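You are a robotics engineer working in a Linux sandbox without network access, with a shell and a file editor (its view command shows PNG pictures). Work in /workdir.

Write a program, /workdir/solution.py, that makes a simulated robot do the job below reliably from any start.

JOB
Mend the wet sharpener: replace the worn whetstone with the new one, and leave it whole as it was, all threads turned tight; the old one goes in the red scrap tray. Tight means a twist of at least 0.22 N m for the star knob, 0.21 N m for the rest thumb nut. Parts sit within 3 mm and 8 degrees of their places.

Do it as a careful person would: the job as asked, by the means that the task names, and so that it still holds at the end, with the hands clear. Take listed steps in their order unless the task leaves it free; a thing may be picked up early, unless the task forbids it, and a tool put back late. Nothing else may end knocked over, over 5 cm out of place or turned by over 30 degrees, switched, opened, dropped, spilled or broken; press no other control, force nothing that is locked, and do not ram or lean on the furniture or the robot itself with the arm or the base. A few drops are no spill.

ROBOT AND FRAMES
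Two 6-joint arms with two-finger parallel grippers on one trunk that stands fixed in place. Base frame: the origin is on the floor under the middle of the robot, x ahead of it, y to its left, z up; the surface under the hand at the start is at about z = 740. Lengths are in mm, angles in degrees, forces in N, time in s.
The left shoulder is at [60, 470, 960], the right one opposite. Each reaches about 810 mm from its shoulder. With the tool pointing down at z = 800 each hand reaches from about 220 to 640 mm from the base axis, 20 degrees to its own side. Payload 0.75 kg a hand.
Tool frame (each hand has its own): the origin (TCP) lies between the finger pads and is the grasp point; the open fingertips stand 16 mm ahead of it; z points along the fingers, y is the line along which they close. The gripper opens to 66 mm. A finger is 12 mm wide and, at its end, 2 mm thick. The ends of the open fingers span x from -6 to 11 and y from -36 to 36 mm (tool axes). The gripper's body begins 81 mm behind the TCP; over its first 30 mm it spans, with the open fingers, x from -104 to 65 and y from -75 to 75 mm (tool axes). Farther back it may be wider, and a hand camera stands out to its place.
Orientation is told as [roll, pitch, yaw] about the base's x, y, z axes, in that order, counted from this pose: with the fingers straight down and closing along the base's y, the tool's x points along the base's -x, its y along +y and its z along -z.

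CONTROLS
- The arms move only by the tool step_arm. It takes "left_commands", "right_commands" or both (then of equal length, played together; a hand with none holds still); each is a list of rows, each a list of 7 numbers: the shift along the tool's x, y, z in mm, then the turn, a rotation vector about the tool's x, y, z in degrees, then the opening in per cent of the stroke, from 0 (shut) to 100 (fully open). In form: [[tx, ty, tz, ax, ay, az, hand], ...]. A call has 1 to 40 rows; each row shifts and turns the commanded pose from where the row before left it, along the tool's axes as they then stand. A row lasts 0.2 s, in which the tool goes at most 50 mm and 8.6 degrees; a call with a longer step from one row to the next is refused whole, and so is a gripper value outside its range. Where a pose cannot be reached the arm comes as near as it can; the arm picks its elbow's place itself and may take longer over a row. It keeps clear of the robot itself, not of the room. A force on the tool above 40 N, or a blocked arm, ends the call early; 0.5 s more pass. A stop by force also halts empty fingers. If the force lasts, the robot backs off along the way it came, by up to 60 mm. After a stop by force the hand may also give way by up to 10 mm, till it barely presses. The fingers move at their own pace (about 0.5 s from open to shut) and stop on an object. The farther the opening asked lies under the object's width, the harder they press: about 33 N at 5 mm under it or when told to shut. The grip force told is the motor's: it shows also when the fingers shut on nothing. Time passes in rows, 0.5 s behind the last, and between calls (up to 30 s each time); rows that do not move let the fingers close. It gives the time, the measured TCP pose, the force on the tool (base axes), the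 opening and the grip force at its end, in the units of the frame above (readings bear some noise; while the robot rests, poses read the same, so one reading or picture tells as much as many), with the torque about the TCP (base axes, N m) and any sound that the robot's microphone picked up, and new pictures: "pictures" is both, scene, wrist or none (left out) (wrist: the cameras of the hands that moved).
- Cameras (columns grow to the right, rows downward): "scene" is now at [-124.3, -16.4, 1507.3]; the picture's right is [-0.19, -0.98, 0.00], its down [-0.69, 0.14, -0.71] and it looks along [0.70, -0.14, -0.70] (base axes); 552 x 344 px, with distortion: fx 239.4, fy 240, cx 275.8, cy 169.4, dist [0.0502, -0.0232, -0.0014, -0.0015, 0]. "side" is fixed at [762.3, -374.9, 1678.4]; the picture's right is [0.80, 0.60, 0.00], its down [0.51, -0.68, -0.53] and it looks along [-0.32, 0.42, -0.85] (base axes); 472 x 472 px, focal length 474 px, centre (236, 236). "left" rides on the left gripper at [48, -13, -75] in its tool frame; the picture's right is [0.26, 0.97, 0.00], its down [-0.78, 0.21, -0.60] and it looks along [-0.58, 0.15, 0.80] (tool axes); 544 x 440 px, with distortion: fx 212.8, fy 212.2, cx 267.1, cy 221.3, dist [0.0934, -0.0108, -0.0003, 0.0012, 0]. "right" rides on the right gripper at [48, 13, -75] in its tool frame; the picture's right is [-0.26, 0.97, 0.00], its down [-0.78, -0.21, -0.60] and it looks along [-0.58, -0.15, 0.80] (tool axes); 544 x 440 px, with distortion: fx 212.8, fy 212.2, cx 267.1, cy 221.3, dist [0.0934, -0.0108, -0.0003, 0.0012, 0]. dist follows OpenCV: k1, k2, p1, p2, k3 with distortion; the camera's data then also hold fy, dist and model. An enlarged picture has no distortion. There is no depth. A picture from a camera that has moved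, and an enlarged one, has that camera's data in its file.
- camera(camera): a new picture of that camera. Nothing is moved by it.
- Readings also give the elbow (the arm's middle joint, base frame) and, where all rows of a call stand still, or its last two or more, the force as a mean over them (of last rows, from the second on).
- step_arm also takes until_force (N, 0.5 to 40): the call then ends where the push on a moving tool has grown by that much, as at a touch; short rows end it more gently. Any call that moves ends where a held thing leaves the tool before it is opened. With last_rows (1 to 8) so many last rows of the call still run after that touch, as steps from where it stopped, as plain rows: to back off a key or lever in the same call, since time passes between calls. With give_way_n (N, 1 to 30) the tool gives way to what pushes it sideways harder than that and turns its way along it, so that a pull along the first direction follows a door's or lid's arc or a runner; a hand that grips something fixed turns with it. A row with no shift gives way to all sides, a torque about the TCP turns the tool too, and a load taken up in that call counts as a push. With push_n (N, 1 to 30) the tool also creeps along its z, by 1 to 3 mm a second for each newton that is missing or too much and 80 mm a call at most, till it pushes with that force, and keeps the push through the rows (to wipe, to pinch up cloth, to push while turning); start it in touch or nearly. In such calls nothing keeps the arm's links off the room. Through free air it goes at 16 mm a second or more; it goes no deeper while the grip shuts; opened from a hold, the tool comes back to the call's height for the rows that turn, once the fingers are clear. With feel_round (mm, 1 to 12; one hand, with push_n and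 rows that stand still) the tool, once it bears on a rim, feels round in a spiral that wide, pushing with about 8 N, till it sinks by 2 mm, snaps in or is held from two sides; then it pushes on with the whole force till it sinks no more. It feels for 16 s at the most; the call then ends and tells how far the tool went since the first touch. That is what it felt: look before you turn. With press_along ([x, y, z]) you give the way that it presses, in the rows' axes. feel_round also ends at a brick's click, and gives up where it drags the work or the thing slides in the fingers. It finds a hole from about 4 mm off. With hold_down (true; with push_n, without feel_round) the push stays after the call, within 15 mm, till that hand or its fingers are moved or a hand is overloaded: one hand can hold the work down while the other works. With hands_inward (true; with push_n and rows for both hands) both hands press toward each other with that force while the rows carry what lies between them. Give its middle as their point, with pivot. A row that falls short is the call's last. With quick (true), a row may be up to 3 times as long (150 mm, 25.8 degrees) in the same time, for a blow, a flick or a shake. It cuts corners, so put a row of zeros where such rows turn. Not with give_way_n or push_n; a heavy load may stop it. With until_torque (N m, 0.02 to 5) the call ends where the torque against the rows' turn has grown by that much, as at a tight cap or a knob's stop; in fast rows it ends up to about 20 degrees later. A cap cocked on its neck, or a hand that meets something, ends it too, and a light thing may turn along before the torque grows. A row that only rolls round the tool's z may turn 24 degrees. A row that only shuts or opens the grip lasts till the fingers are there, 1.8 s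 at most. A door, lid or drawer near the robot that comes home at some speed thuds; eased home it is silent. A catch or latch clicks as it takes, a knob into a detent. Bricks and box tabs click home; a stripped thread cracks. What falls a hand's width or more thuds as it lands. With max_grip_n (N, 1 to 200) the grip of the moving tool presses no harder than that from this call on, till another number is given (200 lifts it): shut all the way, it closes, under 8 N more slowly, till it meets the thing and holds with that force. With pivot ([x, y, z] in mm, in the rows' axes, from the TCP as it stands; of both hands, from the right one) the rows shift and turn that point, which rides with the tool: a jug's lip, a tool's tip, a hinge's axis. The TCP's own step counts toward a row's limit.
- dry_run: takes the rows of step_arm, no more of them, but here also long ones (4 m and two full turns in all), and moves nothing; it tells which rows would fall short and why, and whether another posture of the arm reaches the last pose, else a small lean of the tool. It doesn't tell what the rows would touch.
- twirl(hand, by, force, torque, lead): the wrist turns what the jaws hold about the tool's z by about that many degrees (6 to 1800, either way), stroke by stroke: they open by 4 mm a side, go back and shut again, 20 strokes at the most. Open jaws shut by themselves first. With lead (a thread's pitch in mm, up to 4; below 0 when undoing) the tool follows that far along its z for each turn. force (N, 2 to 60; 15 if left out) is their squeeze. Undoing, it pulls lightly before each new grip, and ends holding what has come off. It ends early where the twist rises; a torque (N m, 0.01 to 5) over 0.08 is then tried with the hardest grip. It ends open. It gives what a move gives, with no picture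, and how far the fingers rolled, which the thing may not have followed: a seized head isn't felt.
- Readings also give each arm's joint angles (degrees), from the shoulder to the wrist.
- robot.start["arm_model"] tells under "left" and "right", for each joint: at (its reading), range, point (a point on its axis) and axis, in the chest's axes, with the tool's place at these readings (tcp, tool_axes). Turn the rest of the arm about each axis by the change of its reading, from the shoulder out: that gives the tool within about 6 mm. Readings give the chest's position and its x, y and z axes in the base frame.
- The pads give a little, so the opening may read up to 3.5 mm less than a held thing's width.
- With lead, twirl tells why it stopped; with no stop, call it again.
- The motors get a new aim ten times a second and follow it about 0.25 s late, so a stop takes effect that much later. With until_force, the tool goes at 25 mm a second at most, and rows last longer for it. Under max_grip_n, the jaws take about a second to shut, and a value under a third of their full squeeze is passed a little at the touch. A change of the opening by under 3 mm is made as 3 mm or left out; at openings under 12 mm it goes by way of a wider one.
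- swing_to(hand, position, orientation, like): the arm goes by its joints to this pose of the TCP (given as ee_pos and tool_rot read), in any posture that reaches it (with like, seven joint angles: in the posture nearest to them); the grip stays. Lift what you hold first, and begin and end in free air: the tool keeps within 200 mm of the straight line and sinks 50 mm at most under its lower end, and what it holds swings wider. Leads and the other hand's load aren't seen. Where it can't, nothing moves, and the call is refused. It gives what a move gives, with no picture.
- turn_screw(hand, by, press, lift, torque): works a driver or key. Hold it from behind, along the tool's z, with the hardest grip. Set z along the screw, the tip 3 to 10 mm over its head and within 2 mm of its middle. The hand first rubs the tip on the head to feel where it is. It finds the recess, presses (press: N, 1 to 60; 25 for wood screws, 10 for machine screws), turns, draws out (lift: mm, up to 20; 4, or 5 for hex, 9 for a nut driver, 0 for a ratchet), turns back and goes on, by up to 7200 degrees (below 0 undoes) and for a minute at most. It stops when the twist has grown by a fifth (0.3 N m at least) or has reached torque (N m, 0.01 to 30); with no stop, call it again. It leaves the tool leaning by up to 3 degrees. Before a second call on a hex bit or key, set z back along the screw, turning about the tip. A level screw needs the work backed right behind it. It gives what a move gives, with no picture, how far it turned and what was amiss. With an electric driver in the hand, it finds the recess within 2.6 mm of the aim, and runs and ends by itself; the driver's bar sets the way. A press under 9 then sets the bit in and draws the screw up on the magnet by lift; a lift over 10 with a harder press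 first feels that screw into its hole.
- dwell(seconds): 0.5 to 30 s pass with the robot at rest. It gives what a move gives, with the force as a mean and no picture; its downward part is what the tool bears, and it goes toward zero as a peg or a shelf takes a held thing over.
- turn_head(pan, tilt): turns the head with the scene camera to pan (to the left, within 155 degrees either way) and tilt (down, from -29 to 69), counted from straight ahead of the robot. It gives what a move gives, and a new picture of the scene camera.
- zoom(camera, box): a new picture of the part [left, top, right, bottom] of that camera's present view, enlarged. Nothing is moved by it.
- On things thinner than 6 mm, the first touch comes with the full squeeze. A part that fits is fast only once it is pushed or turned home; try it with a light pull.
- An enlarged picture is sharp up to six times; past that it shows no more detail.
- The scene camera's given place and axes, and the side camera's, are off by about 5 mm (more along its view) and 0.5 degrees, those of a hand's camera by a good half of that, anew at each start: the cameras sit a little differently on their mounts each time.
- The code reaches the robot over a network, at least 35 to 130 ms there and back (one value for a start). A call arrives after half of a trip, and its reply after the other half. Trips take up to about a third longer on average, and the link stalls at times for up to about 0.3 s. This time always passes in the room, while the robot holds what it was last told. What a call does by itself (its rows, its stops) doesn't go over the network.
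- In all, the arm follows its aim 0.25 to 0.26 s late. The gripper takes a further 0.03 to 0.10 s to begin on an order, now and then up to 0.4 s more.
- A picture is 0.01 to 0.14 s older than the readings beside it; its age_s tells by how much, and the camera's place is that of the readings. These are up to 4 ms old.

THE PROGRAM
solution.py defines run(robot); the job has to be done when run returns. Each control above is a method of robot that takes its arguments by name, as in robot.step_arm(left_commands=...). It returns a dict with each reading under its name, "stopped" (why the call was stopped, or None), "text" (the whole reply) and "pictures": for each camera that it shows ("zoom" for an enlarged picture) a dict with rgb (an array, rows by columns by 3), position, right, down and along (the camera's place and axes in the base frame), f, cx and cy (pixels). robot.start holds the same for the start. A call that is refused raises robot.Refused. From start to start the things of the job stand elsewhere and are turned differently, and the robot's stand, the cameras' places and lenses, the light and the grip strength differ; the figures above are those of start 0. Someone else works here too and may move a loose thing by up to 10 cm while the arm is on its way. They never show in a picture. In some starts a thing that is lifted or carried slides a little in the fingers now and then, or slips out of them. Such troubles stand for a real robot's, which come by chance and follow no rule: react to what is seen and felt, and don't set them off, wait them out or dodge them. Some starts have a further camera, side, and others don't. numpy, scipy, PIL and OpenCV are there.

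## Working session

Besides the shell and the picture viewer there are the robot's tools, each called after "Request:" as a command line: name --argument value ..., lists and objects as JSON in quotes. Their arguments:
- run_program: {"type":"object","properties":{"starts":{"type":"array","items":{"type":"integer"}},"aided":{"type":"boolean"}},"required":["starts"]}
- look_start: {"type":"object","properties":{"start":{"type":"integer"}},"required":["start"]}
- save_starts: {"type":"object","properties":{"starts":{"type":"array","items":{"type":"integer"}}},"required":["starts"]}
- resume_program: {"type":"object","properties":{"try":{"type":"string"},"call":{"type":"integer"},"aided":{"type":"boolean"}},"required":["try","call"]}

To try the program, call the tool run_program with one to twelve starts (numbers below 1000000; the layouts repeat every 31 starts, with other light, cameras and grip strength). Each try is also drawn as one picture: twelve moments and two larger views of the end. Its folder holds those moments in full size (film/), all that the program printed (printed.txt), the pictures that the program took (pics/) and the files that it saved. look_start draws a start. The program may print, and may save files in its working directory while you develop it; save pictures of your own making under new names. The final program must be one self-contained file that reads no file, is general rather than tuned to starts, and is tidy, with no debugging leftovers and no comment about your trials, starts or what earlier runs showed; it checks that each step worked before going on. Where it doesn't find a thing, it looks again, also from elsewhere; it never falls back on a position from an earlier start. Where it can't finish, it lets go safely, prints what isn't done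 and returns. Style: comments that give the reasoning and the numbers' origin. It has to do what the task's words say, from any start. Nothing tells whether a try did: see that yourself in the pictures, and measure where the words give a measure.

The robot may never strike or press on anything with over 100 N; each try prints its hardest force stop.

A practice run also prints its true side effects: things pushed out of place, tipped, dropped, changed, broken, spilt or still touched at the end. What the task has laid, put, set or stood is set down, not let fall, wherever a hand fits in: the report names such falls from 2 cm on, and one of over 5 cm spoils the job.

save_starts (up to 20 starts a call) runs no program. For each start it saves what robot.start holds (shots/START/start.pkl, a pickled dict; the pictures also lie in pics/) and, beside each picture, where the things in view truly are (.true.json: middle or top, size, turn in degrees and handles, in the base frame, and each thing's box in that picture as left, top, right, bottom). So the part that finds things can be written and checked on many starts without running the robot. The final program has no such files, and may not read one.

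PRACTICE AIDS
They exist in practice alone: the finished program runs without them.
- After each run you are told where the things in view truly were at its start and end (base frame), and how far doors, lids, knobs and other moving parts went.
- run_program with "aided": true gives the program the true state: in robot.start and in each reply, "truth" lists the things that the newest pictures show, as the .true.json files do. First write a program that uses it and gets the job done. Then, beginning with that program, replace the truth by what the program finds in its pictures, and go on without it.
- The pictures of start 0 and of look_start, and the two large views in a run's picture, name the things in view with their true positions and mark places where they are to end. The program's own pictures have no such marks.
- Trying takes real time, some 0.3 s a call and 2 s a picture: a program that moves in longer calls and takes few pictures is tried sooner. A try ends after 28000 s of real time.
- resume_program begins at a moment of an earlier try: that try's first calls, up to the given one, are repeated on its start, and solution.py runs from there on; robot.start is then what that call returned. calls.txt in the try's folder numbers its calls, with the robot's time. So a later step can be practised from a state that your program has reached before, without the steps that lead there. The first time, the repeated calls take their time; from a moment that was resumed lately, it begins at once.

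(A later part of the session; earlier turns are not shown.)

```bash
cd /workdir && cat src/6_*.py src/7_*.py
```

```text
class Hand:
    """An arm that moves in the sharpener's frame, calibrated by its own camera.

    The calibration has 18 numbers: the errors of the six joint readings, of the camera's mount
    (shift and turn) and of the sharpener's place before the robot (shift and turn).
    """

    REACH = 593         # from shoulder to wrist; at 606 the arm is straight and cannot steer

    def __init__(self, robot, side, bench):
        self.drive, self.bench = Drive(robot, side), bench
        self.arm = self.drive.arm
        self.mount = inverse(self.arm.pose(self.drive.q)) @ View(robot.start["pictures"][side]).told
        self.errors = np.zeros(18)
        self.doubt = variances(3 * [1], 3 * [2], 3 * [3], 3 * [0.5], 3 * [10], 0.2, 0.2, 1)
        self.knows_fingers = self.calibrated = False
        self.held = self.inhand = None      # the part in the hand, and its pose in the tool's frame

    # ---- where the hand is

    def base(self, errors):
        return shifted(self.bench.robot_base, errors[12:], ORIGIN)

    def pose_at(self, q, errors):
        return self.base(errors) @ self.arm.pose(q + errors[:6])

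    def eye(self, errors):
        return shifted(self.mount, errors[6:12], self.mount[:3, 3])

    def camera(self, errors):
        return self.pose_at(self.drive.q, errors) @ self.eye(errors)

    @property
    def tool(self):
        return self.pose_at(self.drive.q, self.errors)

    @property
    def point(self):
        """The point of the tool that has to be exact: a held part's base, else the pads."""
        return self.inhand[:3, 3] if self.held else PADS

    def joints(self, tool):
        q = self.arm.joints(inverse(self.base(self.errors)) @ tool) - self.errors[:6]
        return (q + 180) % 360 - 180

    def wrist(self, tool):
        return self.arm.wrist(inverse(self.base(self.errors)) @ tool)

    def within_reach(self, tool):
        """The pose, leaned toward the shoulder by as much as the arm needs to get there."""
        axis = self.bench.robot_base[:3, :3] @ unit(np.cross(self.wrist(tool), EZ))
        pivot = apply(tool, self.point)
        for _ in range(60):
            excess = length(self.wrist(tool)) - self.REACH
            if excess < 0.05:
                break
            tool = shifted(tool, np.r_[ORIGIN, axis * min(excess / 3.5, 3)], pivot)
        return tool

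    def strain(self, tool, part, rise, reliefs):
        """How awkward it is to hold the part with the tool there and to lift it by rise; infinite
        if that is out of reach, or if the hand would come too near to something."""
        slack = 3 if self.held else 0       # a grip never comes out quite as it was planned
        stretch = length(self.wrist(up(tool, rise)))
        if stretch > self.REACH + slack:
            return np.inf
        q, points = self.joints(tool), apply(up(tool, slack), hand_points(part.opening))
        tight, roomy = (relief.clearance(points) < 0 for relief in reliefs)
        if tight or np.minimum(q - self.arm.LOW, self.arm.HIGH - q).min() < 8 - slack:
            return np.inf
        # The camera looks along the tool's -x, and had best face the sharpener.
        averted = 1 + unit(tool[:2, 0]) @ unit((MIDDLE - tool[:3, 3])[:2])
        cramped = max(0, 260 - length(self.wrist(tool)[:2])) / 15
        return (tilt(tool) / 10 + 1.2 * averted + 3 * roomy + cramped + abs(q[5]) / 200
                + max(0, stretch - 550) / 20)

    # ---- looking

    def riders(self):
        """The fingers and what they hold."""
        held = [Body(self.held.shapes, self.inhand)] if self.held else []
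        return [body.moved(self.tool) for body in [fingers(self.drive.gap), *held]]

    def learn(self, predict, seen, noise):
        """Correct the calibration by a pose that was seen; predict gives it for any errors."""
        before = self.errors
        for _ in range(2):
            expected = predict(self.errors)
            slope = np.transpose([offset(predict(self.errors + 0.01 * e), expected) / 0.01
                                  for e in np.eye(18)])
            self.errors, doubt = kalman(before, self.doubt, slope, offset(seen, expected)
                                        + slope @ (self.errors - before), noise)
        self.doubt = doubt

    def see_fingers(self, view):
        """The fingertips fix the camera's place on the gripper."""
        view.pose = self.eye(self.errors)
        shifts = [frame(place=p) for p in lattice(*3 * [spaced(-9, 9, 1.5)])]
        pose, found = fit(view, finger_ends(self.drive.gap), [], shifts,
                          variances(3 * [3], 3 * [0.02]))
        if found.share > 0.7:
            def pads(camera):
                return frame(place=apply(inverse(camera), PADS))
            self.learn(lambda errors: pads(self.eye(errors)), pads(inverse(pose) @ view.pose),
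                       variances(0.2, 0.2, 0.3, 3 * [1]))
            self.knows_fingers = True

    def look(self):
        """Take a picture, and calibrate the hand by what it shows of the sharpener."""
        view = View(self.drive.picture())
        if not self.knows_fingers and not self.held:
            self.see_fingers(view)
        # The errors change a little with the posture.
        self.doubt += variances(6 * [0.03], np.zeros(6), 3 * [0.2], ORIGIN)
        view.pose = self.camera(self.errors)
        landmarks = self.bench.landmarks()
        others = self.riders() + [p for p in self.bench.lying(self.held) if p not in landmarks]
        if self.calibrated:
            found = aim_camera(view, landmarks, others, 0, variances(3 * [3], 3 * [1]))
        else:
            found = aim_camera(view, landmarks, others, 7, variances(3 * [8], 3 * [2]))
        if found.share > 0.55:
            self.learn(self.camera, view.pose,
                       np.linalg.inv(found.information) + variances(3 * [0.15], 3 * [0.04]))
            self.calibrated = True
        view.pose = self.camera(self.errors)
        return view

    def see_held(self, view):
        """Find how the part sits in the fingers. It may have slid or swivelled between them."""
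        tool, body = self.tool, self.riders()[1]
        moves = [tool @ shifted(np.eye(4), np.array([x, 0, z, 0, swivel, 0]), PADS) @ inverse(tool)
                 for x, z, swivel in lattice(*2 * [spaced(-6, 6, 1.5)], spaced(-12, 12, 4))]
        axes = np.kron(np.eye(2), tool[:3, :3])
        covariance = axes @ variances(2, 1.2, 2, 1.5, 3, 1.5) @ axes.T
        for search in ([np.eye(4)], moves):
            pose, found = fit(view, body, self.riders()[:1], search, covariance)
            if found.share > 0.7:
                break
        if found.share < 0.45:
            raise Trouble(f"the {self.held.name} is not seen in the fingers")
        self.inhand = inverse(tool) @ pose

    # ---- moving

    def straight(self, start, goal, step):
        """Joint angles along a straight line, eased at both ends; step is the top speed per row."""
        change, pivot = offset(goal, start, self.point), apply(start, self.point)
        count = max(length(change[:3]) / step, length(change[3:]) / 6)
        return [self.joints(self.within_reach(shifted(start, share * change, pivot)))
                for share in eased(count)]

    def move(self, goal, step=12, free=True):
        self.drive.follow(self.straight(self.tool, goal, step), free)

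    def miss(self, goal):
        return offset(self.within_reach(goal), self.tool, self.point)

    def settle(self, goal, tolerance):
        """Go to a pose in free air, and correct till the point is that near to its place."""
        far = 0
        for _ in range(8):
            miss = self.miss(goal)
            # Height and lean matter less, and a stretched arm cannot keep them any better.
            if length(miss[:2]) < tolerance and abs(miss[2]) < 2.2 and length(miss[3:]) < 1.2:
                return
            far = far + 1 if length(miss[:3]) > 5 else 0
            if far > 4:
                raise Trouble("something holds the hand back")
            self.move(goal, step=6)

    def slide(self, line, heights):
        """Carry the tool through these heights over a pose, where its load may be guided or
        stopped by something. Tells whether it kept up; 3.5 mm of lag press with about 10 N."""
        for goal in (up(line, height) for height in heights):
            way = np.sign(self.miss(goal)[2])
            for _ in range(3):      # jitter alone can leave it behind, but not time after time
                self.move(goal, step=3, free=False)
                if way * self.miss(goal)[2] < 3.5:
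                    break
            else:
                return False
        return True

    def travel(self, goal):
        """Go up, across and straight down to the goal, as low as clears everything."""
        start, relief = self.tool, self.bench.relief(self.held, 14, [SPINDLE])
        points = hand_points(self.drive.gap if self.held else Drive.STROKE)
        if self.held:
            points = np.vstack([points, apply(self.inhand, self.held.outline)])
        for level in np.arange(min(start[2, 3], goal[2, 3]), 400, 10):
            first, last = (up(T, max(0, level - T[2, 3])) for T in (start, goal))
            a, b = (self.joints(self.within_reach(T)) for T in (first, last))
            count = max(length(last[:3, 3] - first[:3, 3]) / 40, np.abs(b - a)[3:].max() / 8)
            across = [a + share * (b - a) for share in eased(count)]
            if all(relief.clearance(apply(self.pose_at(q, self.errors), points)) > 12
                   for q in across):
                self.drive.follow(self.straight(start, first, 25) + across)
                if last[2, 3] > goal[2, 3]:
                    self.move(goal, step=20)
                return
        raise GiveUp("there is no free way for the hand")

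    def withdraw(self):
        self.travel(self.pose_at(self.arm.idle, self.errors))

    # ---- holding

    def shut_on(self, part):
        self.drive.set_jaws(0)
        if abs(self.drive.gap - part.width) > 3.5:
            self.drive.set_jaws(part.opening)
            raise Trouble(f"the fingers missed the {part.name}")

    def take(self, part):
        self.shut_on(part)
        self.held, self.inhand, part.untouched = part, inverse(self.tool) @ part.pose, False
        self.drive.bear(part.weight, apply(self.inhand, part.height / 2 * EZ))

    def holds(self):
        return self.held and abs(self.drive.gap - self.held.width) < 5

    def let_go(self):
        """Leave the weight to what is under the part, so that the arm doesn't spring, and open."""
        part, self.held = self.held, None
        part.pose = self.tool @ self.inhand
        self.drive.bear(0)
        self.drive.set_jaws(part.opening)


# ------------------------------------------------------------------------------------ the bench

class Bench:
    """What is known of the sharpener and the loose things round it."""

    def __init__(self, robot):
        self.robot = robot
        # The base frame's pose: level, and as the head's camera with its mounting error has it.
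        self.robot_base = self.head_base = None
        self.scene = None
        self.feeder, self.rest = make_feeder(), make_rest()
        self.nuts = [make_nut("left", POSTS[0], (-94, 186)), make_nut("right", POSTS[1], (-94, 230))]
        self.knob, self.flange = make_knob(), make_flange()
        self.worn, self.new, self.tray = make_worn_stone(), make_new_stone(), make_tray()
        self.in_the_way = [self.feeder, *self.nuts, self.rest, self.knob, self.flange]
        self.parts = [*self.in_the_way, self.worn, self.new, self.tray]
        self.fixtures = [SHARPENER, LEAFLET]

    def lying(self, but):
        return [part for part in self.parts if part is not but and part.pose is not None]

    def landmarks(self):
        return [SHARPENER, SPINDLE, *(part for part in self.parts if part.untouched)]

    def relief(self, but, margin, more=()):
        return Relief([*self.fixtures, *more, *self.lying(but)], margin)

    def stands(self, part, sign):
        """Free places for the part on the board or the housing, each with a price for its
        distance from the part's usual stand on that side."""
        usual = np.array([*part.stand, 0]) * (1, sign, 1)
        spots = usual + lattice(spaced(-240, 240, 4), spaced(-200, 200, 8), [0])
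        # The stands of the parts that are still to come off are kept free.
        reserved = [Body(other.shapes, at(other.stand[0], sign * other.stand[1]))
                    for other in self.in_the_way if other.untouched and other is not part]
        ground, margins, found = self.relief(part, 0), self.relief(part, 4, reserved), []
        spots[:, 2] = ground.under(spots)
        spots = spots[np.isin(spots[:, 2], (0, DECK))]
        distances = length((spots - usual)[:, :2])
        for index in np.argsort(distances):
            for yaw in (0, 90, 180, 270) if part.period == 360 else (0,):
                pose = at(*spots[index], yaw)
                outline, level = apply(pose, part.outline), pose[2, 3]
                if margins.clearance(outline) >= 0 and (ground.under(outline) == level).mean() > 0.8:
                    found += [(distances[index] / 3, pose @ spin) for spin in part.spins]
            if len(found) > 250 * len(part.spins):
                break
        return found

    # ---- finding things

    def find_sharpener(self):
        """Fix the sharpener's frame by the head's camera. The robot faces the table, so the
        search covers what the arms can reach, with the board at about the height of the table."""
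        for pan, tilt_down in ((0, 50), (20, 45), (-20, 55)):
            view = View(self.robot.turn_head(pan=pan, tilt=tilt_down)["pictures"]["scene"])
            guesses = likely_poses(view, SHARPENER.shapes, np.array([430, 0, BOARD_HEIGHT]),
                                   (180, 330), range(-24, 25, 6), lambda places: BOARD_HEIGHT)
            pose, found = max((fit(view, Body(SHARPENER.shapes, guess), [], [np.eye(4)],
                                   variances(10, 10, 5, 0.4, 0.4, 3)) for guess in guesses),
                              key=lambda result: result[1].count)
            if found.share < 0.4:
                continue
            self.scene, self.head_base = view, inverse(pose)
            view.pose = self.head_base @ view.told
            close = self.overview(MIDDLE, (200, 420))
            found = aim_camera(close, self.landmarks(), [], 1, variances(3 * [5], 3 * [0.4]))
            if found.share > 0.45:
                self.head_base = close.pose @ inverse(close.told)
                self.robot_base = inverse(upright(inverse(self.head_base)))
                return
        raise GiveUp("the sharpener is not to be seen")

    def overview(self, centre, span):
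        """An enlarged picture from the head, of the table within span of the centre."""
        corners = self.scene.project(centre * (1, 1, 0) + lattice(*zip(-np.array(span), span), (0, 90)))
        box = np.clip([corners.min(0), corners.max(0)], 0, self.scene.size).astype(int)
        view = View(self.robot.zoom(camera="scene", box=box.ravel().tolist())["pictures"]["zoom"])
        view.pose = self.head_base @ view.told
        return view

    def locate(self, view, part, riders=()):
        """Find the part within some millimetres of where it is believed to be."""
        place = part.pose[:3, 3]
        yaws = spaced(-36, 36, 9) if part.period == 72 else (-4, 0, 4) if part.period else (0,)
        # Its own place is tried first; on its spindle or stud it has hardly any play sideways.
        for span, play, share in ((0, 0.6 if part.guided(part.pose) else 3, 0.72), (6, 3, 0.65)):
            moves = [shifted(np.eye(4), np.array([x, y, z, 0, 0, yaw]), place)
                     for x, y, z, yaw in lattice(*2 * [spaced(-span, span, 1.5)], (-3, 0, 3), yaws)]
            covariance = variances(play, play, 3, 2, 2, 4 if part.period else 0.1)
            if self.accept(part, *fit(view, part, self.cover(part, riders), moves, covariance), share):
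                return True
        return False

    def candidates(self, view, part, centre, span, riders=(), raised=0):
        """Fits of the part anywhere within span of the centre, resting on what lies there."""
        relief, others = self.relief(part, 0.4 * min(part.radius, 30)), self.cover(part, riders)
        step = np.clip(np.degrees(4 * view.pixel_size(centre) / part.radius), 4, 15)
        guesses = likely_poses(view, part.shapes, centre, span, np.arange(0, part.period or 1, step),
                               lambda places: relief.under(places) + raised)
        covariance = variances(6, 6, 6, 4, 4, 5 if part.period else 0.1)
        return [fit(view, Body(part.shapes, guess), others, [np.eye(4)], covariance, (9, 5, 3))
                for guess in guesses]

    def choose(self, part, fits):
        return bool(fits) and self.accept(part, *max(fits, key=lambda one: one[1].count), 0.55)

    def cover(self, part, riders):
        return [*riders, SHARPENER, SPINDLE, *self.lying(part)]

    @staticmethod
    def accept(part, pose, found, share):
        if found.share < share or found.count < 14:
            return False
        # A slight tilt is the match's error: the part stands on something level.
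        part.pose = pose if tilt(pose) > 3 else upright(pose)
        return True

    def search_board(self, part, raised=0):
        """Look for the part from the head, on each half of the board and the table round it."""
        fits = []
        for centre in np.array([(20.0, 220, 0), (20, -220, 0)]):
            view = self.overview(centre, (210, 260))
            fits += self.candidates(view, part, centre, (180, 230), (), raised)
        if not self.choose(part, fits):
            raise Trouble(f"the {part.name} is not to be seen")
```

```bash
cd /workdir && cat src/8_*.py; cat dev/hooks.py dev/opt.py build.sh
```

```text
# -------------------------------------------------------------------------------------- the job

PITCH = 1.25        # of the M8 threads
LOOSE = 7           # a nut or the knob is free, and rests on its thread's start, this far up
STROKE = 288        # four lobes of the knob; the wrist has 350 degrees
# A bore catches its pin from about 1.2 mm off. After a miss, the aim goes round in two rings.
RETRIES = [(0, 0), (0, 0), *((r * np.cos(a), r * np.sin(a)) for r, count in ((1.3, 4), (2.4, 6))
                             for a in np.arange(count) * 2 * np.pi / count)]


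class Job:
    def __init__(self, robot):
        self.bench = Bench(robot)
        self.hands = [Hand(robot, side, self.bench) for side in ("left", "right")]
        self.hand = None        # the one over the board; the other waits

    def steps(self):
        """The steps in the leaflet's order, as (words, method, arguments)."""
        bench = self.bench
        yield "find the sharpener", self.survey
        for thing, raised in ((bench.tray, 0), (bench.new, BATTENS)):
            yield f"find the {thing.name}", bench.search_board, thing, raised
        for hand in self.hands:
            yield f"calibrate the {hand.drive.side} hand", self.calibrate, hand
        for part in bench.in_the_way:
            yield f"take off the {part.name}", self.lay_aside, part
        yield "put the worn stone in the scrap tray", self.scrap, bench.worn
        for part in [bench.new, *reversed(bench.in_the_way)]:
            yield f"fit the {part.name}", self.refit, part
            if part.tight:
                yield f"tighten the {part.name}", self.tighten, part

    def persist(self, words, method, *arguments):
        for attempt in range(6):
            try:
                if attempt:
                    self.recover()
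                return method(*arguments)
            except Trouble as trouble:
                print(f"Trying to {words}: {trouble}.")
        raise GiveUp("no attempt worked")

    def recover(self):
        """Get the hand clear after a trouble, and lay aside what it holds for a fresh grip."""
        hand = self.hand
        if hand is None:
            return
        if hand.held and not hand.holds():
            hand.let_go()
        if hand.held:
            self.put(hand.held, self.stands(hand.held))
        else:
            hand.drive.set_jaws(np.clip(hand.drive.gap + 8, hand.drive.opening, Drive.STROKE))
            hand.move(up(hand.tool, 30), free=False)

    def finish(self):
        """Leave both hands empty and clear of the work."""
        hand = self.hand
        if hand and (hand.held or hand.drive.opening == 0):
            self.persist("let go", self.recover)
        self.use(None)

    # ---- getting ready

    def survey(self):
        for drive in (hand.drive for hand in self.hands):
            way = drive.arm.idle - drive.q
            drive.follow([drive.q + share * way for share in eased(np.abs(way).max() / 4)])
        self.bench.find_sharpener()

    def use(self, hand):
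        if self.hand not in (None, hand):
            self.hand.withdraw()
        self.hand = hand

    def calibrate(self, hand):
        """Look at the sharpener from well above it. Turning the hand between the looks tells the
        errors of the arm from those of the camera's mount."""
        self.use(hand)
        for x, y, z, yaw in ((-80, 100, 235, -35), (-90, 20, 220, 25), (-10, 140, 215, -90)):
            hand.travel(down((x, y * hand.arm.sign, z), yaw * hand.arm.sign))
            hand.look()
        if not (hand.calibrated and hand.knows_fingers):
            raise Trouble("its camera does not make out the sharpener and the fingers")

    # ---- choosing hand, grip and place
    # Places are given as a function of the hand: a list of prices and poses, cheapest first.

    def stands(self, part):
        return lambda hand: self.bench.stands(part, hand.arm.sign)

    def reliefs(self, part):
        return [self.bench.relief(part, margin) for margin in (0 if self.hand.held else 2, 9)]

    def best_place(self, hand, part, grip, places, reliefs):
        best, choice = np.inf, None
        for price, pose in places:
            if price > best:
                break
            price += hand.strain(pose @ grip, part, part.guided(pose) + 6, reliefs)
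            if price < best:
                best, choice = price, pose
        return best, choice

    def plan(self, part, places):
        """The hand, and its pose in the part's frame, that best take the part to one of the
        places; None if neither hand reaches both ends."""
        reliefs, best, choice = self.reliefs(part), np.inf, None
        starts = [(0, part.pose @ spin) for spin in part.spins]
        for hand in self.hands:
            ends = places(hand)
            for grip in part.grips:
                price, start = self.best_place(hand, part, grip, starts, reliefs)
                if price < best:
                    price += self.best_place(hand, part, grip, ends, reliefs)[0]
                    price += hand is not self.hand
                if price < best:
                    best, choice = price, (hand, inverse(part.pose) @ start @ grip)
        return choice

    # ---- carrying

    def find(self, part):
        """Find the part with the hand's camera. If it has been moved or has fallen, look round
        for it from higher up, and at last from the head."""
        hand, bench = self.hand, self.bench
        if bench.locate(hand.look(), part, hand.riders()):
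            return
        centre = part.pose[:3, 3]
        hand.move(up(hand.tool, 70))
        view = hand.look()
        if (bench.locate(view, part, hand.riders())
                or bench.choose(part, bench.candidates(view, part, centre, (110, 110), hand.riders()))):
            return
        hand.withdraw()
        bench.search_board(part)

    def hover(self, part, places):
        """Bring a hand over the part, till it lies where the grip was planned. Returns that."""
        for _ in range(4):
            choice = self.plan(part, places)
            if choice is None:
                return None
            hand, grip = choice
            self.use(hand)
            hand.drive.opening = part.opening
            above = up(part.pose @ grip, part.height + 12)
            hand.travel(above)
            self.find(part)
            if (length(hand.miss(up(part.pose @ grip, part.height + 12)).reshape(2, 3)) < 9).all():
                return grip
        raise Trouble("it does not lie where it was seen")

    def pick(self, part, places):
        """Take the part and lift it free. False if no hand can take it to the places."""
        if part.tight and part.guided(part.pose):
            self.undo(part)
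        grip = self.hover(part, places)
        if grip is None:
            return False
        hand = self.hand
        hand.settle(up(part.pose @ grip, part.height + 6), 1.5)
        if not hand.slide(part.pose @ grip, spaced(part.height + 6, 4, 12)[1:]):
            raise Trouble("the fingers came down on something")
        if not self.bench.locate(hand.look(), part, hand.riders()):
            raise Trouble("it is not between the fingers")
        hand.settle(part.pose @ grip, 0.9)
        hand.take(part)
        start = hand.tool
        if not hand.slide(start, spaced(0, part.guided(part.pose) + 7, 5)[1:]):
            hand.move(start, free=False)
            hand.let_go()
            raise Trouble("it does not come free")
        return True

    def put(self, part, places):
        """Set the held part down at the best of the places, and see where it has come to lie."""
        hand = self.hand
        _, place = self.best_place(hand, part, inverse(hand.inhand), places(hand),
                                   self.reliefs(part))
        if place is None:
            raise Trouble("the hand cannot get it there as it holds it")
        depth = part.guided(place)
        hand.travel(up(place @ inverse(hand.inhand), depth + 14))
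        hand.see_held(hand.look())
        for retry in RETRIES:
            aim = at(*retry) @ place
            hand.settle(up(aim @ inverse(hand.inhand), depth + 5), 1.5)
            if depth:
                hand.see_held(hand.look())
                hand.settle(up(aim @ inverse(hand.inhand), depth + 4), 0.8)
            # The last step presses lightly, so that the part surely stands before it is let go.
            line = aim @ inverse(hand.inhand)
            hand.slide(line, spaced(depth + 4, -1.5, 3.5)[1:])
            if hand.miss(line)[2] > (-2.5 if depth else -4):
                break
            hand.slide(hand.tool, spaced(0, hand.miss(line)[2] + depth + 6, 5)[1:])
        else:
            raise Trouble("it does not go down into its place")
        hand.let_go()
        hand.slide(hand.tool, (6, part.height + 12))
        self.find(part)

    def carry(self, part, places):
        if not self.pick(part, places):
            # One hand puts it down beside the sharpener, where the other can reach it.
            if self.pick(part, self.stands(part)):
                self.put(part, self.stands(part))
            if not self.pick(part, places):
                raise GiveUp(f"neither hand can bring the {part.name} to its place")
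        self.put(part, places)

    def lay_aside(self, part):
        if part.untouched or part.guided(part.pose) or part.pose[2, 3] > DECK + 4:
            self.carry(part, self.stands(part))

    def scrap(self, part):
        tray = self.bench.tray
        self.carry(part, lambda hand: [(0, up(tray.pose, TRAY_FLOOR) @ spin) for spin in part.spins])
        inside = apply(inverse(tray.pose), part.pose[:3, 3])
        if np.abs(inside[:2]).max() > 26 or tilt(part.pose) > 6:
            raise Trouble("it does not lie flat in the tray")

    def refit(self, part):
        place = up(part.seat, LOOSE if part.tight else 0)
        self.carry(part, lambda hand: [(0, place @ spin) for spin in part.spins])
        miss = offset(part.pose, place)
        if length(miss[:3]) > 2.8 or tilt(part.pose) > 4 or part.period == 360 and abs(miss[5]) > 6:
            raise Trouble("it does not sit in its place")

    # ---- threads

    def over_thread(self, part):
        """Bring a hand round the part, with its wrist in the middle of its range. Returns the
        tool's pose there; it is the same at any height of the part, as the pads are long enough."""
        centre = up(part.seat, min(part.grips, key=tilt)[2, 3])[:3, 3]
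        hand = min(self.hands, key=lambda h: length(h.wrist(down(centre))) + 10 * (h is not self.hand))
        self.use(hand)
        hand.drive.opening = part.opening

        def axis():
            yaws = heading(part.pose[:, 0]) + 90 + np.arange(0, 360, 36)
            poses = [hand.within_reach(down(centre, yaw)) for yaw in yaws]
            return min(poses, key=lambda pose: abs(hand.joints(pose)[5]))

        hand.travel(up(axis(), part.height + 12))
        self.find(part)
        if length((part.pose - part.seat)[:2, 3]) > 3 or tilt(axis()) > 4:
            raise Trouble("it is not on its thread, or the hand cannot stand over it")
        hand.settle(up(axis(), part.height + 8), 1.5)
        if not hand.slide(axis(), spaced(part.height + 8, 2, 12)[1:]):
            raise Trouble("the fingers came down on something")
        hand.look()
        part.untouched = False
        return axis()

    def wind(self, axis, angle):
        """Turn the open hand to that angle about the thread, and centre it there."""
        hand = self.hand
        hand.drive.roll(hand.arm.sign * (hand.drive.q - hand.joints(axis))[5] + angle)
        hand.settle(axis @ at(yaw=angle), 1.0)

    def stroke(self, part, axis, way, **options):
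        """One turn of the wrist with the part. Tells whether the twist ended it."""
        drive = self.hand.drive
        self.wind(axis, -way * STROKE / 2)
        self.hand.shut_on(part)
        stopped = drive.roll(way * STROKE, **options)
        drive.set_jaws(part.opening)
        return stopped

    def risen(self, part, axis):
        """How far the part stands over its seat, as seen from just above it."""
        self.wind(axis, 0)
        self.hand.slide(axis, (6, part.height + 12))
        self.find(part)
        return part.pose[2, 3] - part.seat[2, 3]

    def undo(self, part):
        axis = self.over_thread(part)
        turns = max(0, part.seat[2, 3] + LOOSE - part.pose[2, 3]) / PITCH + 1
        for _ in range(int(np.ceil(turns * 360 / STROKE))):
            self.stroke(part, axis, -1)
        part.pose = at(*part.seat[:3, 3] + LOOSE * EZ, heading(part.pose[:, 0]))
        if self.risen(part, axis) < LOOSE - 1.5:
            raise Trouble("it has not come up its thread")

    def tighten(self, part):
        axis = self.over_thread(part)
        hand, drive = self.hand, self.hand.drive
        # A stop comes a quarter of a second late, so the last turn before the seat goes slowly.
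        # In quick rows the wrist's own drag can show as 0.12 N m.
        quick = ((part.pose - part.seat)[2, 3] / PITCH - 0.8) * 360 / STROKE
        for count in range(int(quick) + 5):
            if self.stroke(part, axis, 1, step=24 if count + 1 < quick else 8, until_torque=0.22):
                break
        # Grip afresh with room to turn on, a whole number of the knob's lobes back.
        angle = hand.arm.sign * (hand.joints(axis) - drive.q)[5]
        self.wind(axis, angle % 72 - 72)
        drive.roll(-6)
        drive.roll(6, step=2)
        friction, twists = drive.twist, []
        hand.shut_on(part)
        # The twist grows by about 0.02 N m a degree, till the pads slip at about 0.35.
        while len(twists) < 25 and max(twists, default=0) < 1.5 * part.tight:
            drive.roll(2)
            twists.append(friction - drive.twist)
        drive.relax()
        drive.set_jaws(part.opening)
        part.pose = at(*part.seat[:3, 3], heading(part.pose[:, 0]))
        if abs(self.risen(part, axis)) > 1.5 or max(twists) < 1.15 * part.tight:
            raise Trouble("it is not tight on its seat")


def run(robot):
    job = Job(robot)
    steps = list(job.steps())
    try:
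        while steps:
            job.persist(*steps[0])
            steps.pop(0)
    except (GiveUp, robot.Refused) as reason:
        print(f"Giving up: {reason}. Not done: {'; '.join(step[0] for step in steps)}.")
    try:
        job.finish()
    except (GiveUp, Trouble, robot.Refused) as reason:
        print(f"The hand is not clear of the work: {reason}.")


# ================= DEBUG HOOKS
import pickle as _pk, time as _time, traceback as _tb, io as _io
np.set_printoptions(precision=2, suppress=True, linewidth=220)
RESUME=None; UNTIL=None; VERB=0
class D: calls=0; log=[]; truth=[]; origin=None; job=None; pic=None; t=0; last=None; fits=[]
def say(*a): print(f'{D.calls:4d}',*[np.round(x,2) if isinstance(x,(np.ndarray,float)) else x for x in a],flush=True)
class Spy:
    def __init__(s,robot): s._r=robot; s.start=robot.start; s.Refused=robot.Refused
    def __getattr__(s,name):
        def call(**kw):
            r=getattr(s._r,name)(**kw); D.calls+=1; D.t=r.get('time_s',D.t); D.last=r
            if r.get('pictures'):
                D.truth=r.get('truth') or []; D.pic=list(r['pictures'].values())[0]
            if r['stopped']: say('STOPPED',r['stopped'])
            odd=[l for l in r['text'].split('\n') if l and 'joints allow' not in l and not l.startswith(('left_','right_','chest','head','time_s','truth','stops so far','stopped'))]
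            if odd and name=='step_arm' and not r.get('pictures'): say('TEXT',' | '.join(odd)[:300])
            return r
        return call
NAMES={'drip feeder':'drip feeder','left thumb nut':'rest thumb nut','right thumb nut':'rest thumb nut','tool rest':'tool rest','star knob':'star knob','stone flange':'stone flange','worn stone':'worn whetstone','new stone':'new whetstone','scrap tray':'red scrap tray'}
def vs_truth(part,pose):
    if D.origin is None: return ''
    c=apply(pose,(-22 if 'feeder' in part.name else 0,0,part.height/2))
    T=[t for t in D.truth if t['name']==NAMES[part.name] and 'centre' in t]
    if not T: return 'no truth'
    t=min(T,key=lambda t:length(t['centre']-D.origin-c))
    e=c-(t['centre']-D.origin)
    return f"err {e.round(1)} yaw {heading(pose[:,0]):.1f}/{t['yaw']+90} tilt {tilt(pose):.1f}/{t['tilt']}"+(' BAD' if length(e)>4 else '')
def wrap(cls,name):
    def deco(f):
        old=getattr(cls,name); setattr(cls,name,lambda *a,**k:f(old,*a,**k))
    return deco
_match=match
def match(*a,**k):
    m=_match(*a,**k); D.fits.append(m); return m
def keep(kind,view,hand=None):
    b=D.job.bench; pic=dict(D.pic); buf=_io.BytesIO()
    pic['rgb']=cv2.imencode('.png',pic['rgb'])[1]
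    D.log.append(dict(call=D.calls,kind=kind,pic=pic,pose=view.pose.copy(),truth=D.truth,origin=D.origin,parts={p.name:(p.pose,p.untouched) for p in b.parts},
        **(dict(tool=hand.tool,gap=hand.drive.gap,held=hand.held and hand.held.name,inhand=hand.inhand,side=hand.drive.side,q=hand.drive.q) if hand else {})))
@wrap(Hand,'look')
def _(old,h):
    was=h.camera(h.errors); knew=h.knows_fingers; v=old(h); m=D.fits[-1]
    if not knew: say('  fingers',D.fits[-2].share,D.fits[-2].count,h.errors[6:12])
    say('  look',h.drive.side[0],float(m.share),m.count,'innov',offset(m.move,np.eye(4),apply(h.tool,h.point)),'at',apply(h.tool,h.point).round(0)); keep('look',v,h); return v
@wrap(Hand,'see_held')
def _(old,h,v):
    was=h.inhand
    try: old(h,v)
    finally:
        m=D.fits[-1]; say('  held',h.held.name,float(m.share),m.count,offset(h.inhand,was),vs_truth(h.held,h.tool@h.inhand)); D.log[-1]['inhand2']=h.inhand
@wrap(Bench,'overview')
def _(old,b,*a):
    v=old(b,*a); keep('zoom',v); return v
_accept=Bench.accept
def _acc(part,pose,found,share):
    was=part.pose; ok=_accept(part,pose,found,share)
    say('  seen' if ok else '  UNSEEN',part.name,float(found.share),found.count,pose[:3,3],vs_truth(part,pose)); D.log[-1].setdefault('seen',[]).append((part.name,pose,ok)); return ok
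Bench.accept=staticmethod(_acc)
@wrap(Hand,'settle')
def _(old,h,goal,tol):
    n=D.calls; first=h.miss(goal)
    try: old(h,goal,tol)
    finally:
        if D.calls>n and (VERB or tol!=1.0 or D.calls>n+3): say('  settle',D.calls-n,'tol',tol,first[:3],'->',h.miss(goal))
@wrap(Hand,'slide')
def _(old,h,line,heights):
    out=[]; ok=True
    for z in heights:
        ok=old(h,line,[z]); e=h.miss(up(line,z)); out.append(f'{z:.0f}:({e[0]:.1f},{e[1]:.1f},{e[2]:.1f})')
        if not ok: break
    say('  slide',ok,*out,'rot',h.miss(up(line,z))[3:],'F',h.drive.reply[h.drive.side+'_wrist_force']); return ok
@wrap(Hand,'travel')
def _(old,h,goal):
    old(h,goal); say('  travel',goal[:3,3].round(0),'tilt',round(tilt(goal)),'yaw',round(heading(-goal[:,0])),'miss',h.miss(goal),'bias',h.drive.bias,'play',h.drive.extra_play)
@wrap(Hand,'take')
def _(old,h,part):
    old(h,part); say('  took',part.name,h.drive.gap,h.drive.reply[h.drive.side+'_grasp_force'],h.inhand[:3,3])
@wrap(Drive,'roll')
def _(old,d,angle,step=24,**k):
    r=old(d,angle,step,**k)
    if abs(angle)<10 or r: say('   roll',angle,'q5',d.q[5],'twist',float(d.twist),'gap',d.gap)
    return r
@wrap(Drive,'follow')
def _(old,d,path,free=True,**k):
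    q0=d.q; old(d,path,free,**k); D.moves.append((D.calls,d.side,q0,path[-1],d.q,free,d.weight,d.load_point,d.bias.copy(),d.extra_play.copy(),d.arm.joints(d.command),len(path)))
D.moves=[]
def snapshot(job):
    b=job.bench
    return dict(calls=D.calls,origin=D.origin,start=D.start,hand=job.hands.index(job.hand) if job.hand else None,bench={k:getattr(b,k) for k in('robot_base','head_base')},
      scene=b.scene and {k:v for k,v in b.scene.__dict__.items() if k!='lab'},parts=[(p.pose,p.untouched) for p in b.parts],
      hands=[({k:v for k,v in h.__dict__.items() if k not in('drive','bench','arm','held')},{k:v for k,v in h.drive.__dict__.items() if k not in('robot','arm','reply')}) for h in job.hands])
def restore(job,s):
    b=job.bench; b.__dict__.update(s['bench']); b.scene=View.__new__(View); b.scene.__dict__.update(s['scene'])
    for p,(pose,u) in zip(b.parts,s['parts']): p.pose,p.untouched=pose,u
    for h,(a,d) in zip(job.hands,s['hands']): h.__dict__.update(a); h.drive.__dict__.update(d)
    job.hand=None if s['hand'] is None else job.hands[s['hand']]; D.calls=s['calls']; D.origin=s['origin']
class Halt(Exception): pass
@wrap(Job,'steps')
def _(old,job):
    D.job=job; steps=list(old(job)); D.index={s[0]:i for i,s in enumerate(steps)}
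    if RESUME: restore(job,D.saved); steps=steps[D.saved['step']:]
    return steps
@wrap(Job,'persist')
def _(old,job,words,*a):
    i=D.index.get(words)
    if i is not None:
        _pk.dump({**snapshot(job),'step':i},open(f'ck{i}.pkl','wb'))
        if UNTIL is not None and i>=UNTIL: raise Halt
    say('=====',i,words,'t',D.t,'wall',round(_time.time()-D.t0)); return old(job,words,*a)
_run=run
def run(robot):
    D.t0=_time.time(); spy=Spy(robot)
    if RESUME: D.saved=_pk.load(open('/workdir/runs/'+RESUME,'rb')); spy.start=D.saved['start']
    D.start={k:v for k,v in spy.start.items() if k!='truth'}; D.start['pictures']={k:{**p,'rgb':p['rgb'][:8,:8]} for k,p in spy.start['pictures'].items()}
    for t in ([] if RESUME else robot.start.get('truth') or []):
        if t['name']=='wet sharpener': D.origin=np.array([t['centre'][0]-25,t['centre'][1],752.])
    try: (globals().get('EXPERIMENT') or _run)(spy)
    except Halt: pass
    except Exception: print(_tb.format_exc())
    say('END t',D.t,'wall',round(_time.time()-D.t0)); _pk.dump(D.log,open('log.pkl','wb')); _pk.dump(D.moves,open('moves.pkl','wb'))
UNTIL=None; VERB=0
#!/bin/bash
# ./build.sh [dev files] : final program, plus optional debug hooks
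cat src/[1-8]_*.py "$@" > solution.py
```

View /workdir/start0/pics/000_side.png

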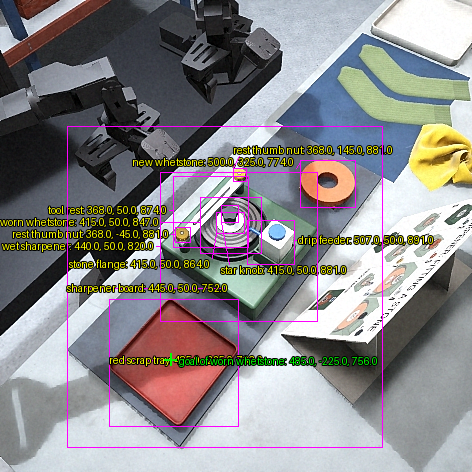

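```bash
cd /workdir && cat t/common.py t/sub.py t/show.py; ls runs | tail -8; ls runs/027_start0; grep -n "===== 11" -A45 runs/027_start0/printed.txt | cut -c1-260
```

```text
import sys,pickle,json,time,glob,os
sys.dont_write_bytecode=True
exec(''.join(open(f).read() for f in sorted(glob.glob('/workdir/src/[1-8]_*.py'))))
from PIL import Image,ImageDraw
np.set_printoptions(precision=2,suppress=True,linewidth=200)
def draw(rgb,view,bodies,others=(),zoom=2,col=(255,0,255),im=None):
    if im is None: im=cv2.resize(rgb,None,fx=zoom,fy=zoom,interpolation=cv2.INTER_CUBIC)
    o=Outline(view,bodies,list(others),spacing=3)
    for u,t in zip(o.pixels,o.tones):
        q=np.round((u+.5)*zoom-.5).astype(int); im[max(q[1],0):q[1]+max(1,int(zoom)//2+1),max(q[0],0):q[0]+max(1,int(zoom)//2+1)]=col if t.any() else (0,255,255)
    return im
def sheet(ims,cols,out='/workdir/v/a.png',labels=None):
    w=max(i.shape[1] for i in ims);h=max(i.shape[0] for i in ims); W=Image.new('RGB',(w*cols,h*((len(ims)+cols-1)//cols)))
    for k,i in enumerate(ims):
        i=Image.fromarray(i)
        if labels: ImageDraw.Draw(i).text((4,4),str(labels[k]),fill=(255,255,0))
        W.paste(i,(k%cols*w,k//cols*h))
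    W.save(out)
def start(n):
    s=pickle.load(open(f'/workdir/shots/{n}/start.pkl','rb')); T=json.load(open(f'/workdir/shots/{n}/pics/000_side.true.json'))['things']
    c=[t for t in T if t['name']=='stone flange'][0]['centre']; return s,np.array([c[0],c[1],752.])
class Fake:
    Refused=KeyError
    def __init__(s,start): s.start=start
def load(run):
    L=pickle.load(open(f'/workdir/runs/{run}/log.pkl','rb'))
    for e in L: e['pic']['rgb']=cv2.imdecode(e['pic']['rgb'],1)
    return L
def scene_of(e):
    """bench, view and riders as they were at a log entry"""
    b=Bench(None)
    for p in b.parts: p.pose,p.untouched=e['parts'][p.name]
    v=View(e['pic']); v.pose=e['pose']; P={p.name:p for p in b.parts}; riders=[]
    if 'tool' in e:
        riders=[fingers(e['gap']).moved(e['tool'])]
        if e['held']: riders.append(Body(P[e['held']].shapes,e['tool']@e.get('inhand2',e['inhand'])))
    return b,v,P,riders
def job_at(run,step):
    s=pickle.load(open(f'/workdir/runs/{run}/ck{step}.pkl','rb')); job=Job(Fake(s['start'])); b=job.bench
    b.__dict__.update(s['bench']); b.scene=View.__new__(View); b.scene.__dict__.update(s['scene'])
    for p,(pose,u) in zip(b.parts,s['parts']): p.pose,p.untouched=pose,u
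    for h,(a,d) in zip(job.hands,s['hands']): h.__dict__.update(a); h.drive.__dict__.update(d)
    job.hand=None if s['hand'] is None else job.hands[s['hand']]; return job
def sub(f,a,b,n=1):
    import glob
    f=glob.glob(f'/workdir/src/{f}_*.py')[0] if isinstance(f,int) else f
    s=open(f).read(); assert s.count(a)>=1,(f,a); assert n!=1 or s.count(a)==1,('many',f,a); open(f,'w').write(s.replace(a,b))
# show.py RUN call... [--plain] [--zoom Z] [--crop x0,y0,x1,y1]
exec(open('/workdir/t/common.py').read())
import argparse
ap=argparse.ArgumentParser(); ap.add_argument('items',nargs='+'); ap.add_argument('--plain',action='store_true'); ap.add_argument('--zoom',type=float,default=1.5); ap.add_argument('--crop'); ap.add_argument('--cols',type=int,default=2)
a=ap.parse_args(); ims=[];labels=[]
for it in a.items:
    if 'start' in it: L={e['call']:e for e in load(it)}; run_=it; continue
    e=L[int(it)]; b,v,P,riders=scene_of(e); rgb=e['pic']['rgb']; z=a.zoom
    im=cv2.resize(rgb,None,fx=z,fy=z,interpolation=cv2.INTER_CUBIC)
    if not a.plain:
        for name,pose,ok in e.get('seen',[]): P[name].pose=pose
        held=P.get(e.get('held'))
        im=draw(rgb,v,[SHARPENER,SPINDLE]+b.lying(held)+riders[1:],riders[:1],zoom=z,im=im)
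    if a.crop: x0,y0,x1,y1=[int(z*int(c)) for c in a.crop.split(',')]; im=im[y0:y1,x0:x1]
    ims.append(np.ascontiguousarray(im)); labels.append(f'{run_} {it}')
sheet(ims,a.cols,labels=labels)
025_start5
026_start0
026_start2
026_start5
027_start0
027_start2
027_start5
027_start7
calls.txt
ck0.pkl
ck1.pkl
ck10.pkl
ck11.pkl
ck2.pkl
ck3.pkl
ck4.pkl
ck5.pkl
ck6.pkl
ck7.pkl
ck8.pkl
ck9.pkl
film
film.png
log.pkl
moves.pkl
pics
printed.txt
solution.py
168: 352 ===== 11 put the worn stone in the scrap tray t 649.1 wall 1058
169- 353   travel [-156.  494.  289.] tilt 3 yaw 1 miss [ 1.79  0.17 -0.82 -0.02  0.17  0.03] bias [ 0.09 -0.5   0.46 -0.04  0.1   0.21] play [ 0.03 -0.03 -0.03 -0.09 -0.04 -0.  ]
170- 355   travel [ 30. -34. 143.] tilt 24 yaw 45 miss [ 0.74  0.11 -1.13  0.09 -0.32  0.23] bias [ 0.1   0.03  0.2   0.07 -0.02 -0.18] play [ 0.01  0.1   0.12 -0.1   0.03  0.04]
171- 356   look r 0.91 726 innov [-0.08 -0.15  0.89  0.23  0.12  0.16] at [ 31. -32. 131.]
172- 356   seen worn stone 0.97 585 [-0.06 -0.2  85.29] err [-0.1 -0.2  0.3] yaw 0.0/0.0 tilt 0.2/0
173- 358   settle 2 tol 1.5 [ 0.43 -0.24 -5.62] -> [ 0.45  0.87  1.59  0.15 -0.04 -0.26]
174- 360   slide True 15:(0.2,0.2,-0.8) 4:(-0.2,0.3,-0.8) rot [-0.16 -0.05  0.38] F [-0.6, 0.6, 1.9]
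175- 361   look r 0.91 717 innov [ 0.26  0.3  -0.21  0.07 -0.1   0.09] at [ 32. -32. 105.]
176- 361   seen worn stone 0.95 589 [-0.   -0.19 85.28] err [-0.  -0.2  0.3] yaw 0.0/0.0 tilt 0.1/0
177- 362   settle 1 tol 0.9 [-0.23  0.18 -5.1 ] -> [ 0.12  0.5   0.46  0.06 -0.2   0.11]
178- 364   took worn stone 40.5 33.1 [ 7.81 45.1  23.94]
179- 368   slide False 4:(-5.9,-8.6,-24.4) 9:(-4.4,-7.7,-22.3) rot [-2.69  1.41  0.24] F [0.1, 0.1, -4.3]
180-Trying to put the worn stone in the scrap tray: it does not come free.
181- 374   travel [ 35. -26. 169.] tilt 28 yaw 44 miss [-1.12 -0.02 -3.59 -0.17  0.1   0.28] bias [ 0.1   0.01  0.3   0.08 -0.14 -0.35] play [ 0.01  0.09  0.13 -0.09  0.02  0.04]
182- 375   look r 0.85 138 innov [ 0.18 -0.67  0.21  0.14  0.24  0.01] at [ 38. -23. 162.]
183- 375   UNSEEN worn stone 0.16 93 [  5.79   8.23 112.83] err [-0.5 -0.3 23.8] yaw -0.2/1.0 tilt 3.3/6 BAD
184- 375   UNSEEN worn stone 0.2 108 [  2.34   8.67 105.97] err [-4.  -0.4 16.9] yaw -0.3/1.0 tilt 6.2/6 BAD
185- 377   look r 0.86 173 innov [-0.05  0.08  0.29 -0.04  0.08  0.13] at [ 38. -22. 236.]
186- 377   UNSEEN worn stone 0.21 69 [  6.96   9.89 106.51] err [ 0.4  1.2 17.5] yaw -0.2/1.0 tilt 5.1/6 BAD
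187- 377   UNSEEN worn stone 0.39 117 [  1.33   7.32 101.36] err [-4.6 -1.6 12.3] yaw -0.2/1.0 tilt 5.4/6 BAD
188- 377   seen worn stone 1.0 290 [ 5.33  7.45 89.46] err [0.  0.4 0.4] yaw -0.2/1.0 tilt 6.5/6
189- 379   travel [ 27. -30. 149.] tilt 18 yaw 31 miss [-0.76 -0.66 -0.41 -0.13  0.02 -0.03] bias [ 0.07  0.03  0.25  0.16 -0.13 -0.39] play [ 0.02  0.08  0.13 -0.1   0.01  0.03]
190- 380   look r 0.89 208 innov [ 0.69  0.08 -0.86 -0.08 -0.06 -0.02] at [ 30. -29. 141.]
191- 380   seen worn stone 0.97 572 [ 4.7   7.16 89.98] err [-0.7  0.   0.9] yaw -0.2/1.0 tilt 6.1/6
192- 383   settle 3 tol 1.5 [-1.88 -1.34 -8.47] -> [-0.5   0.13 -1.57 -0.19  0.23 -0.04]
193- 385   slide True 15:(-0.4,1.2,0.4) 4:(-0.6,1.1,0.6) rot [0.24 0.08 0.12] F [0.6, 0.6, 1.6]
194- 386   look r 0.86 179 innov [ 0.12 -0.01  0.24  0.49 -0.22  0.07] at [ 28. -32. 112.]
195- 386   seen worn stone 0.94 570 [ 4.8   7.31 89.88] err [-0.6  0.2  0.8] yaw -0.2/1.0 tilt 6.0/6
196- 394   settle 8 tol 0.9 [-0.27  1.3  -6.08] -> [ 0.41  1.17  2.45  0.11 -0.18  0.03]
197- 396   took worn stone 40.2 32.8 [ 5.87 45.49 22.92]
198- 400   slide False 4:(-6.4,-7.3,-21.4) 9:(-3.8,-6.8,-18.1) rot [-2.14  1.37  0.09] F [-1.5, -3.5, -4.3]
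199-Trying to put the worn stone in the scrap tray: it does not come free.
200- 406   travel [ 33. -20. 175.] tilt 22 yaw 30 miss [-0.4  -0.5  -0.23 -0.24  0.06  0.4 ] bias [-0.05 -0.1   0.37  0.09 -0.18 -0.34] play [ 0.06  0.08  0.15 -0.06  0.05  0.06]
201- 407   look r 0.91 117 innov [-0.64 -0.5  -0.35  0.09 -0.06  0.1 ] at [ 36. -18. 165.]
202- 407   UNSEEN worn stone 0.14 82 [ 12.75  20.05 114.03] err [ 3.8  4.9 23. ] yaw 0.2/3.0 tilt 0.9/0 BAD
203- 407   UNSEEN worn stone 0.15 90 [  4.93  13.19 113.13] err [-3.3 -1.5 22.1] yaw 0.2/3.0 tilt 4.9/0 BAD
204- 409   look r 0.84 181 innov [-0.45 -0.09  0.33  0.01 -0.04  0.07] at [ 36. -17. 237.]
205- 409   UNSEEN worn stone 0.17 63 [  8.56  18.27 115.39] err [-0.4  3.3 24.4] yaw 0.3/3.0 tilt 0.4/0 BAD
206- 409   UNSEEN worn stone 0.32 111 [  5.94  12.51 112.82] err [-3.2 -1.7 21.8] yaw 0.2/3.0 tilt 4.5/0 BAD
207- 409   seen worn stone 1.0 301 [ 9.36 15.1  91.62] err [0.4 0.2 0.6] yaw -0.0/3.0 tilt 0.5/0
208- 411   travel [ 29. -25. 149.] tilt 24 yaw 30 miss [ 0.04 -0.73  2.4  -0.02  0.18 -0.01] bias [ 0.03 -0.08  0.37  0.06 -0.34 -0.2 ] play [ 0.07  0.07  0.15 -0.11  0.03  0.03]
209- 412   look r 0.92 185 innov [-0.31 -0.51  0.14 -0.02  0.2   0.03] at [ 33. -22. 137.]
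210- 412   seen worn stone 0.96 579 [ 8.8  14.67 91.42] err [-0.2 -0.3  0.4] yaw -0.0/3.0 tilt 0.2/0
211- 413   settle 1 tol 1.5 [-1.3  -2.57 -4.99] -> [-0.44 -0.06 -0.92  0.   -0.03  0.05]
212- 418   slide False 15:(-2.5,0.4,-1.3) 4:(-5.3,1.7,-7.0) rot [-0.69  0.58  0.21] F [0.8, -1.8, 8.4]
213-Trying to put the worn stone in the scrap tray: the fingers came down on something.
```

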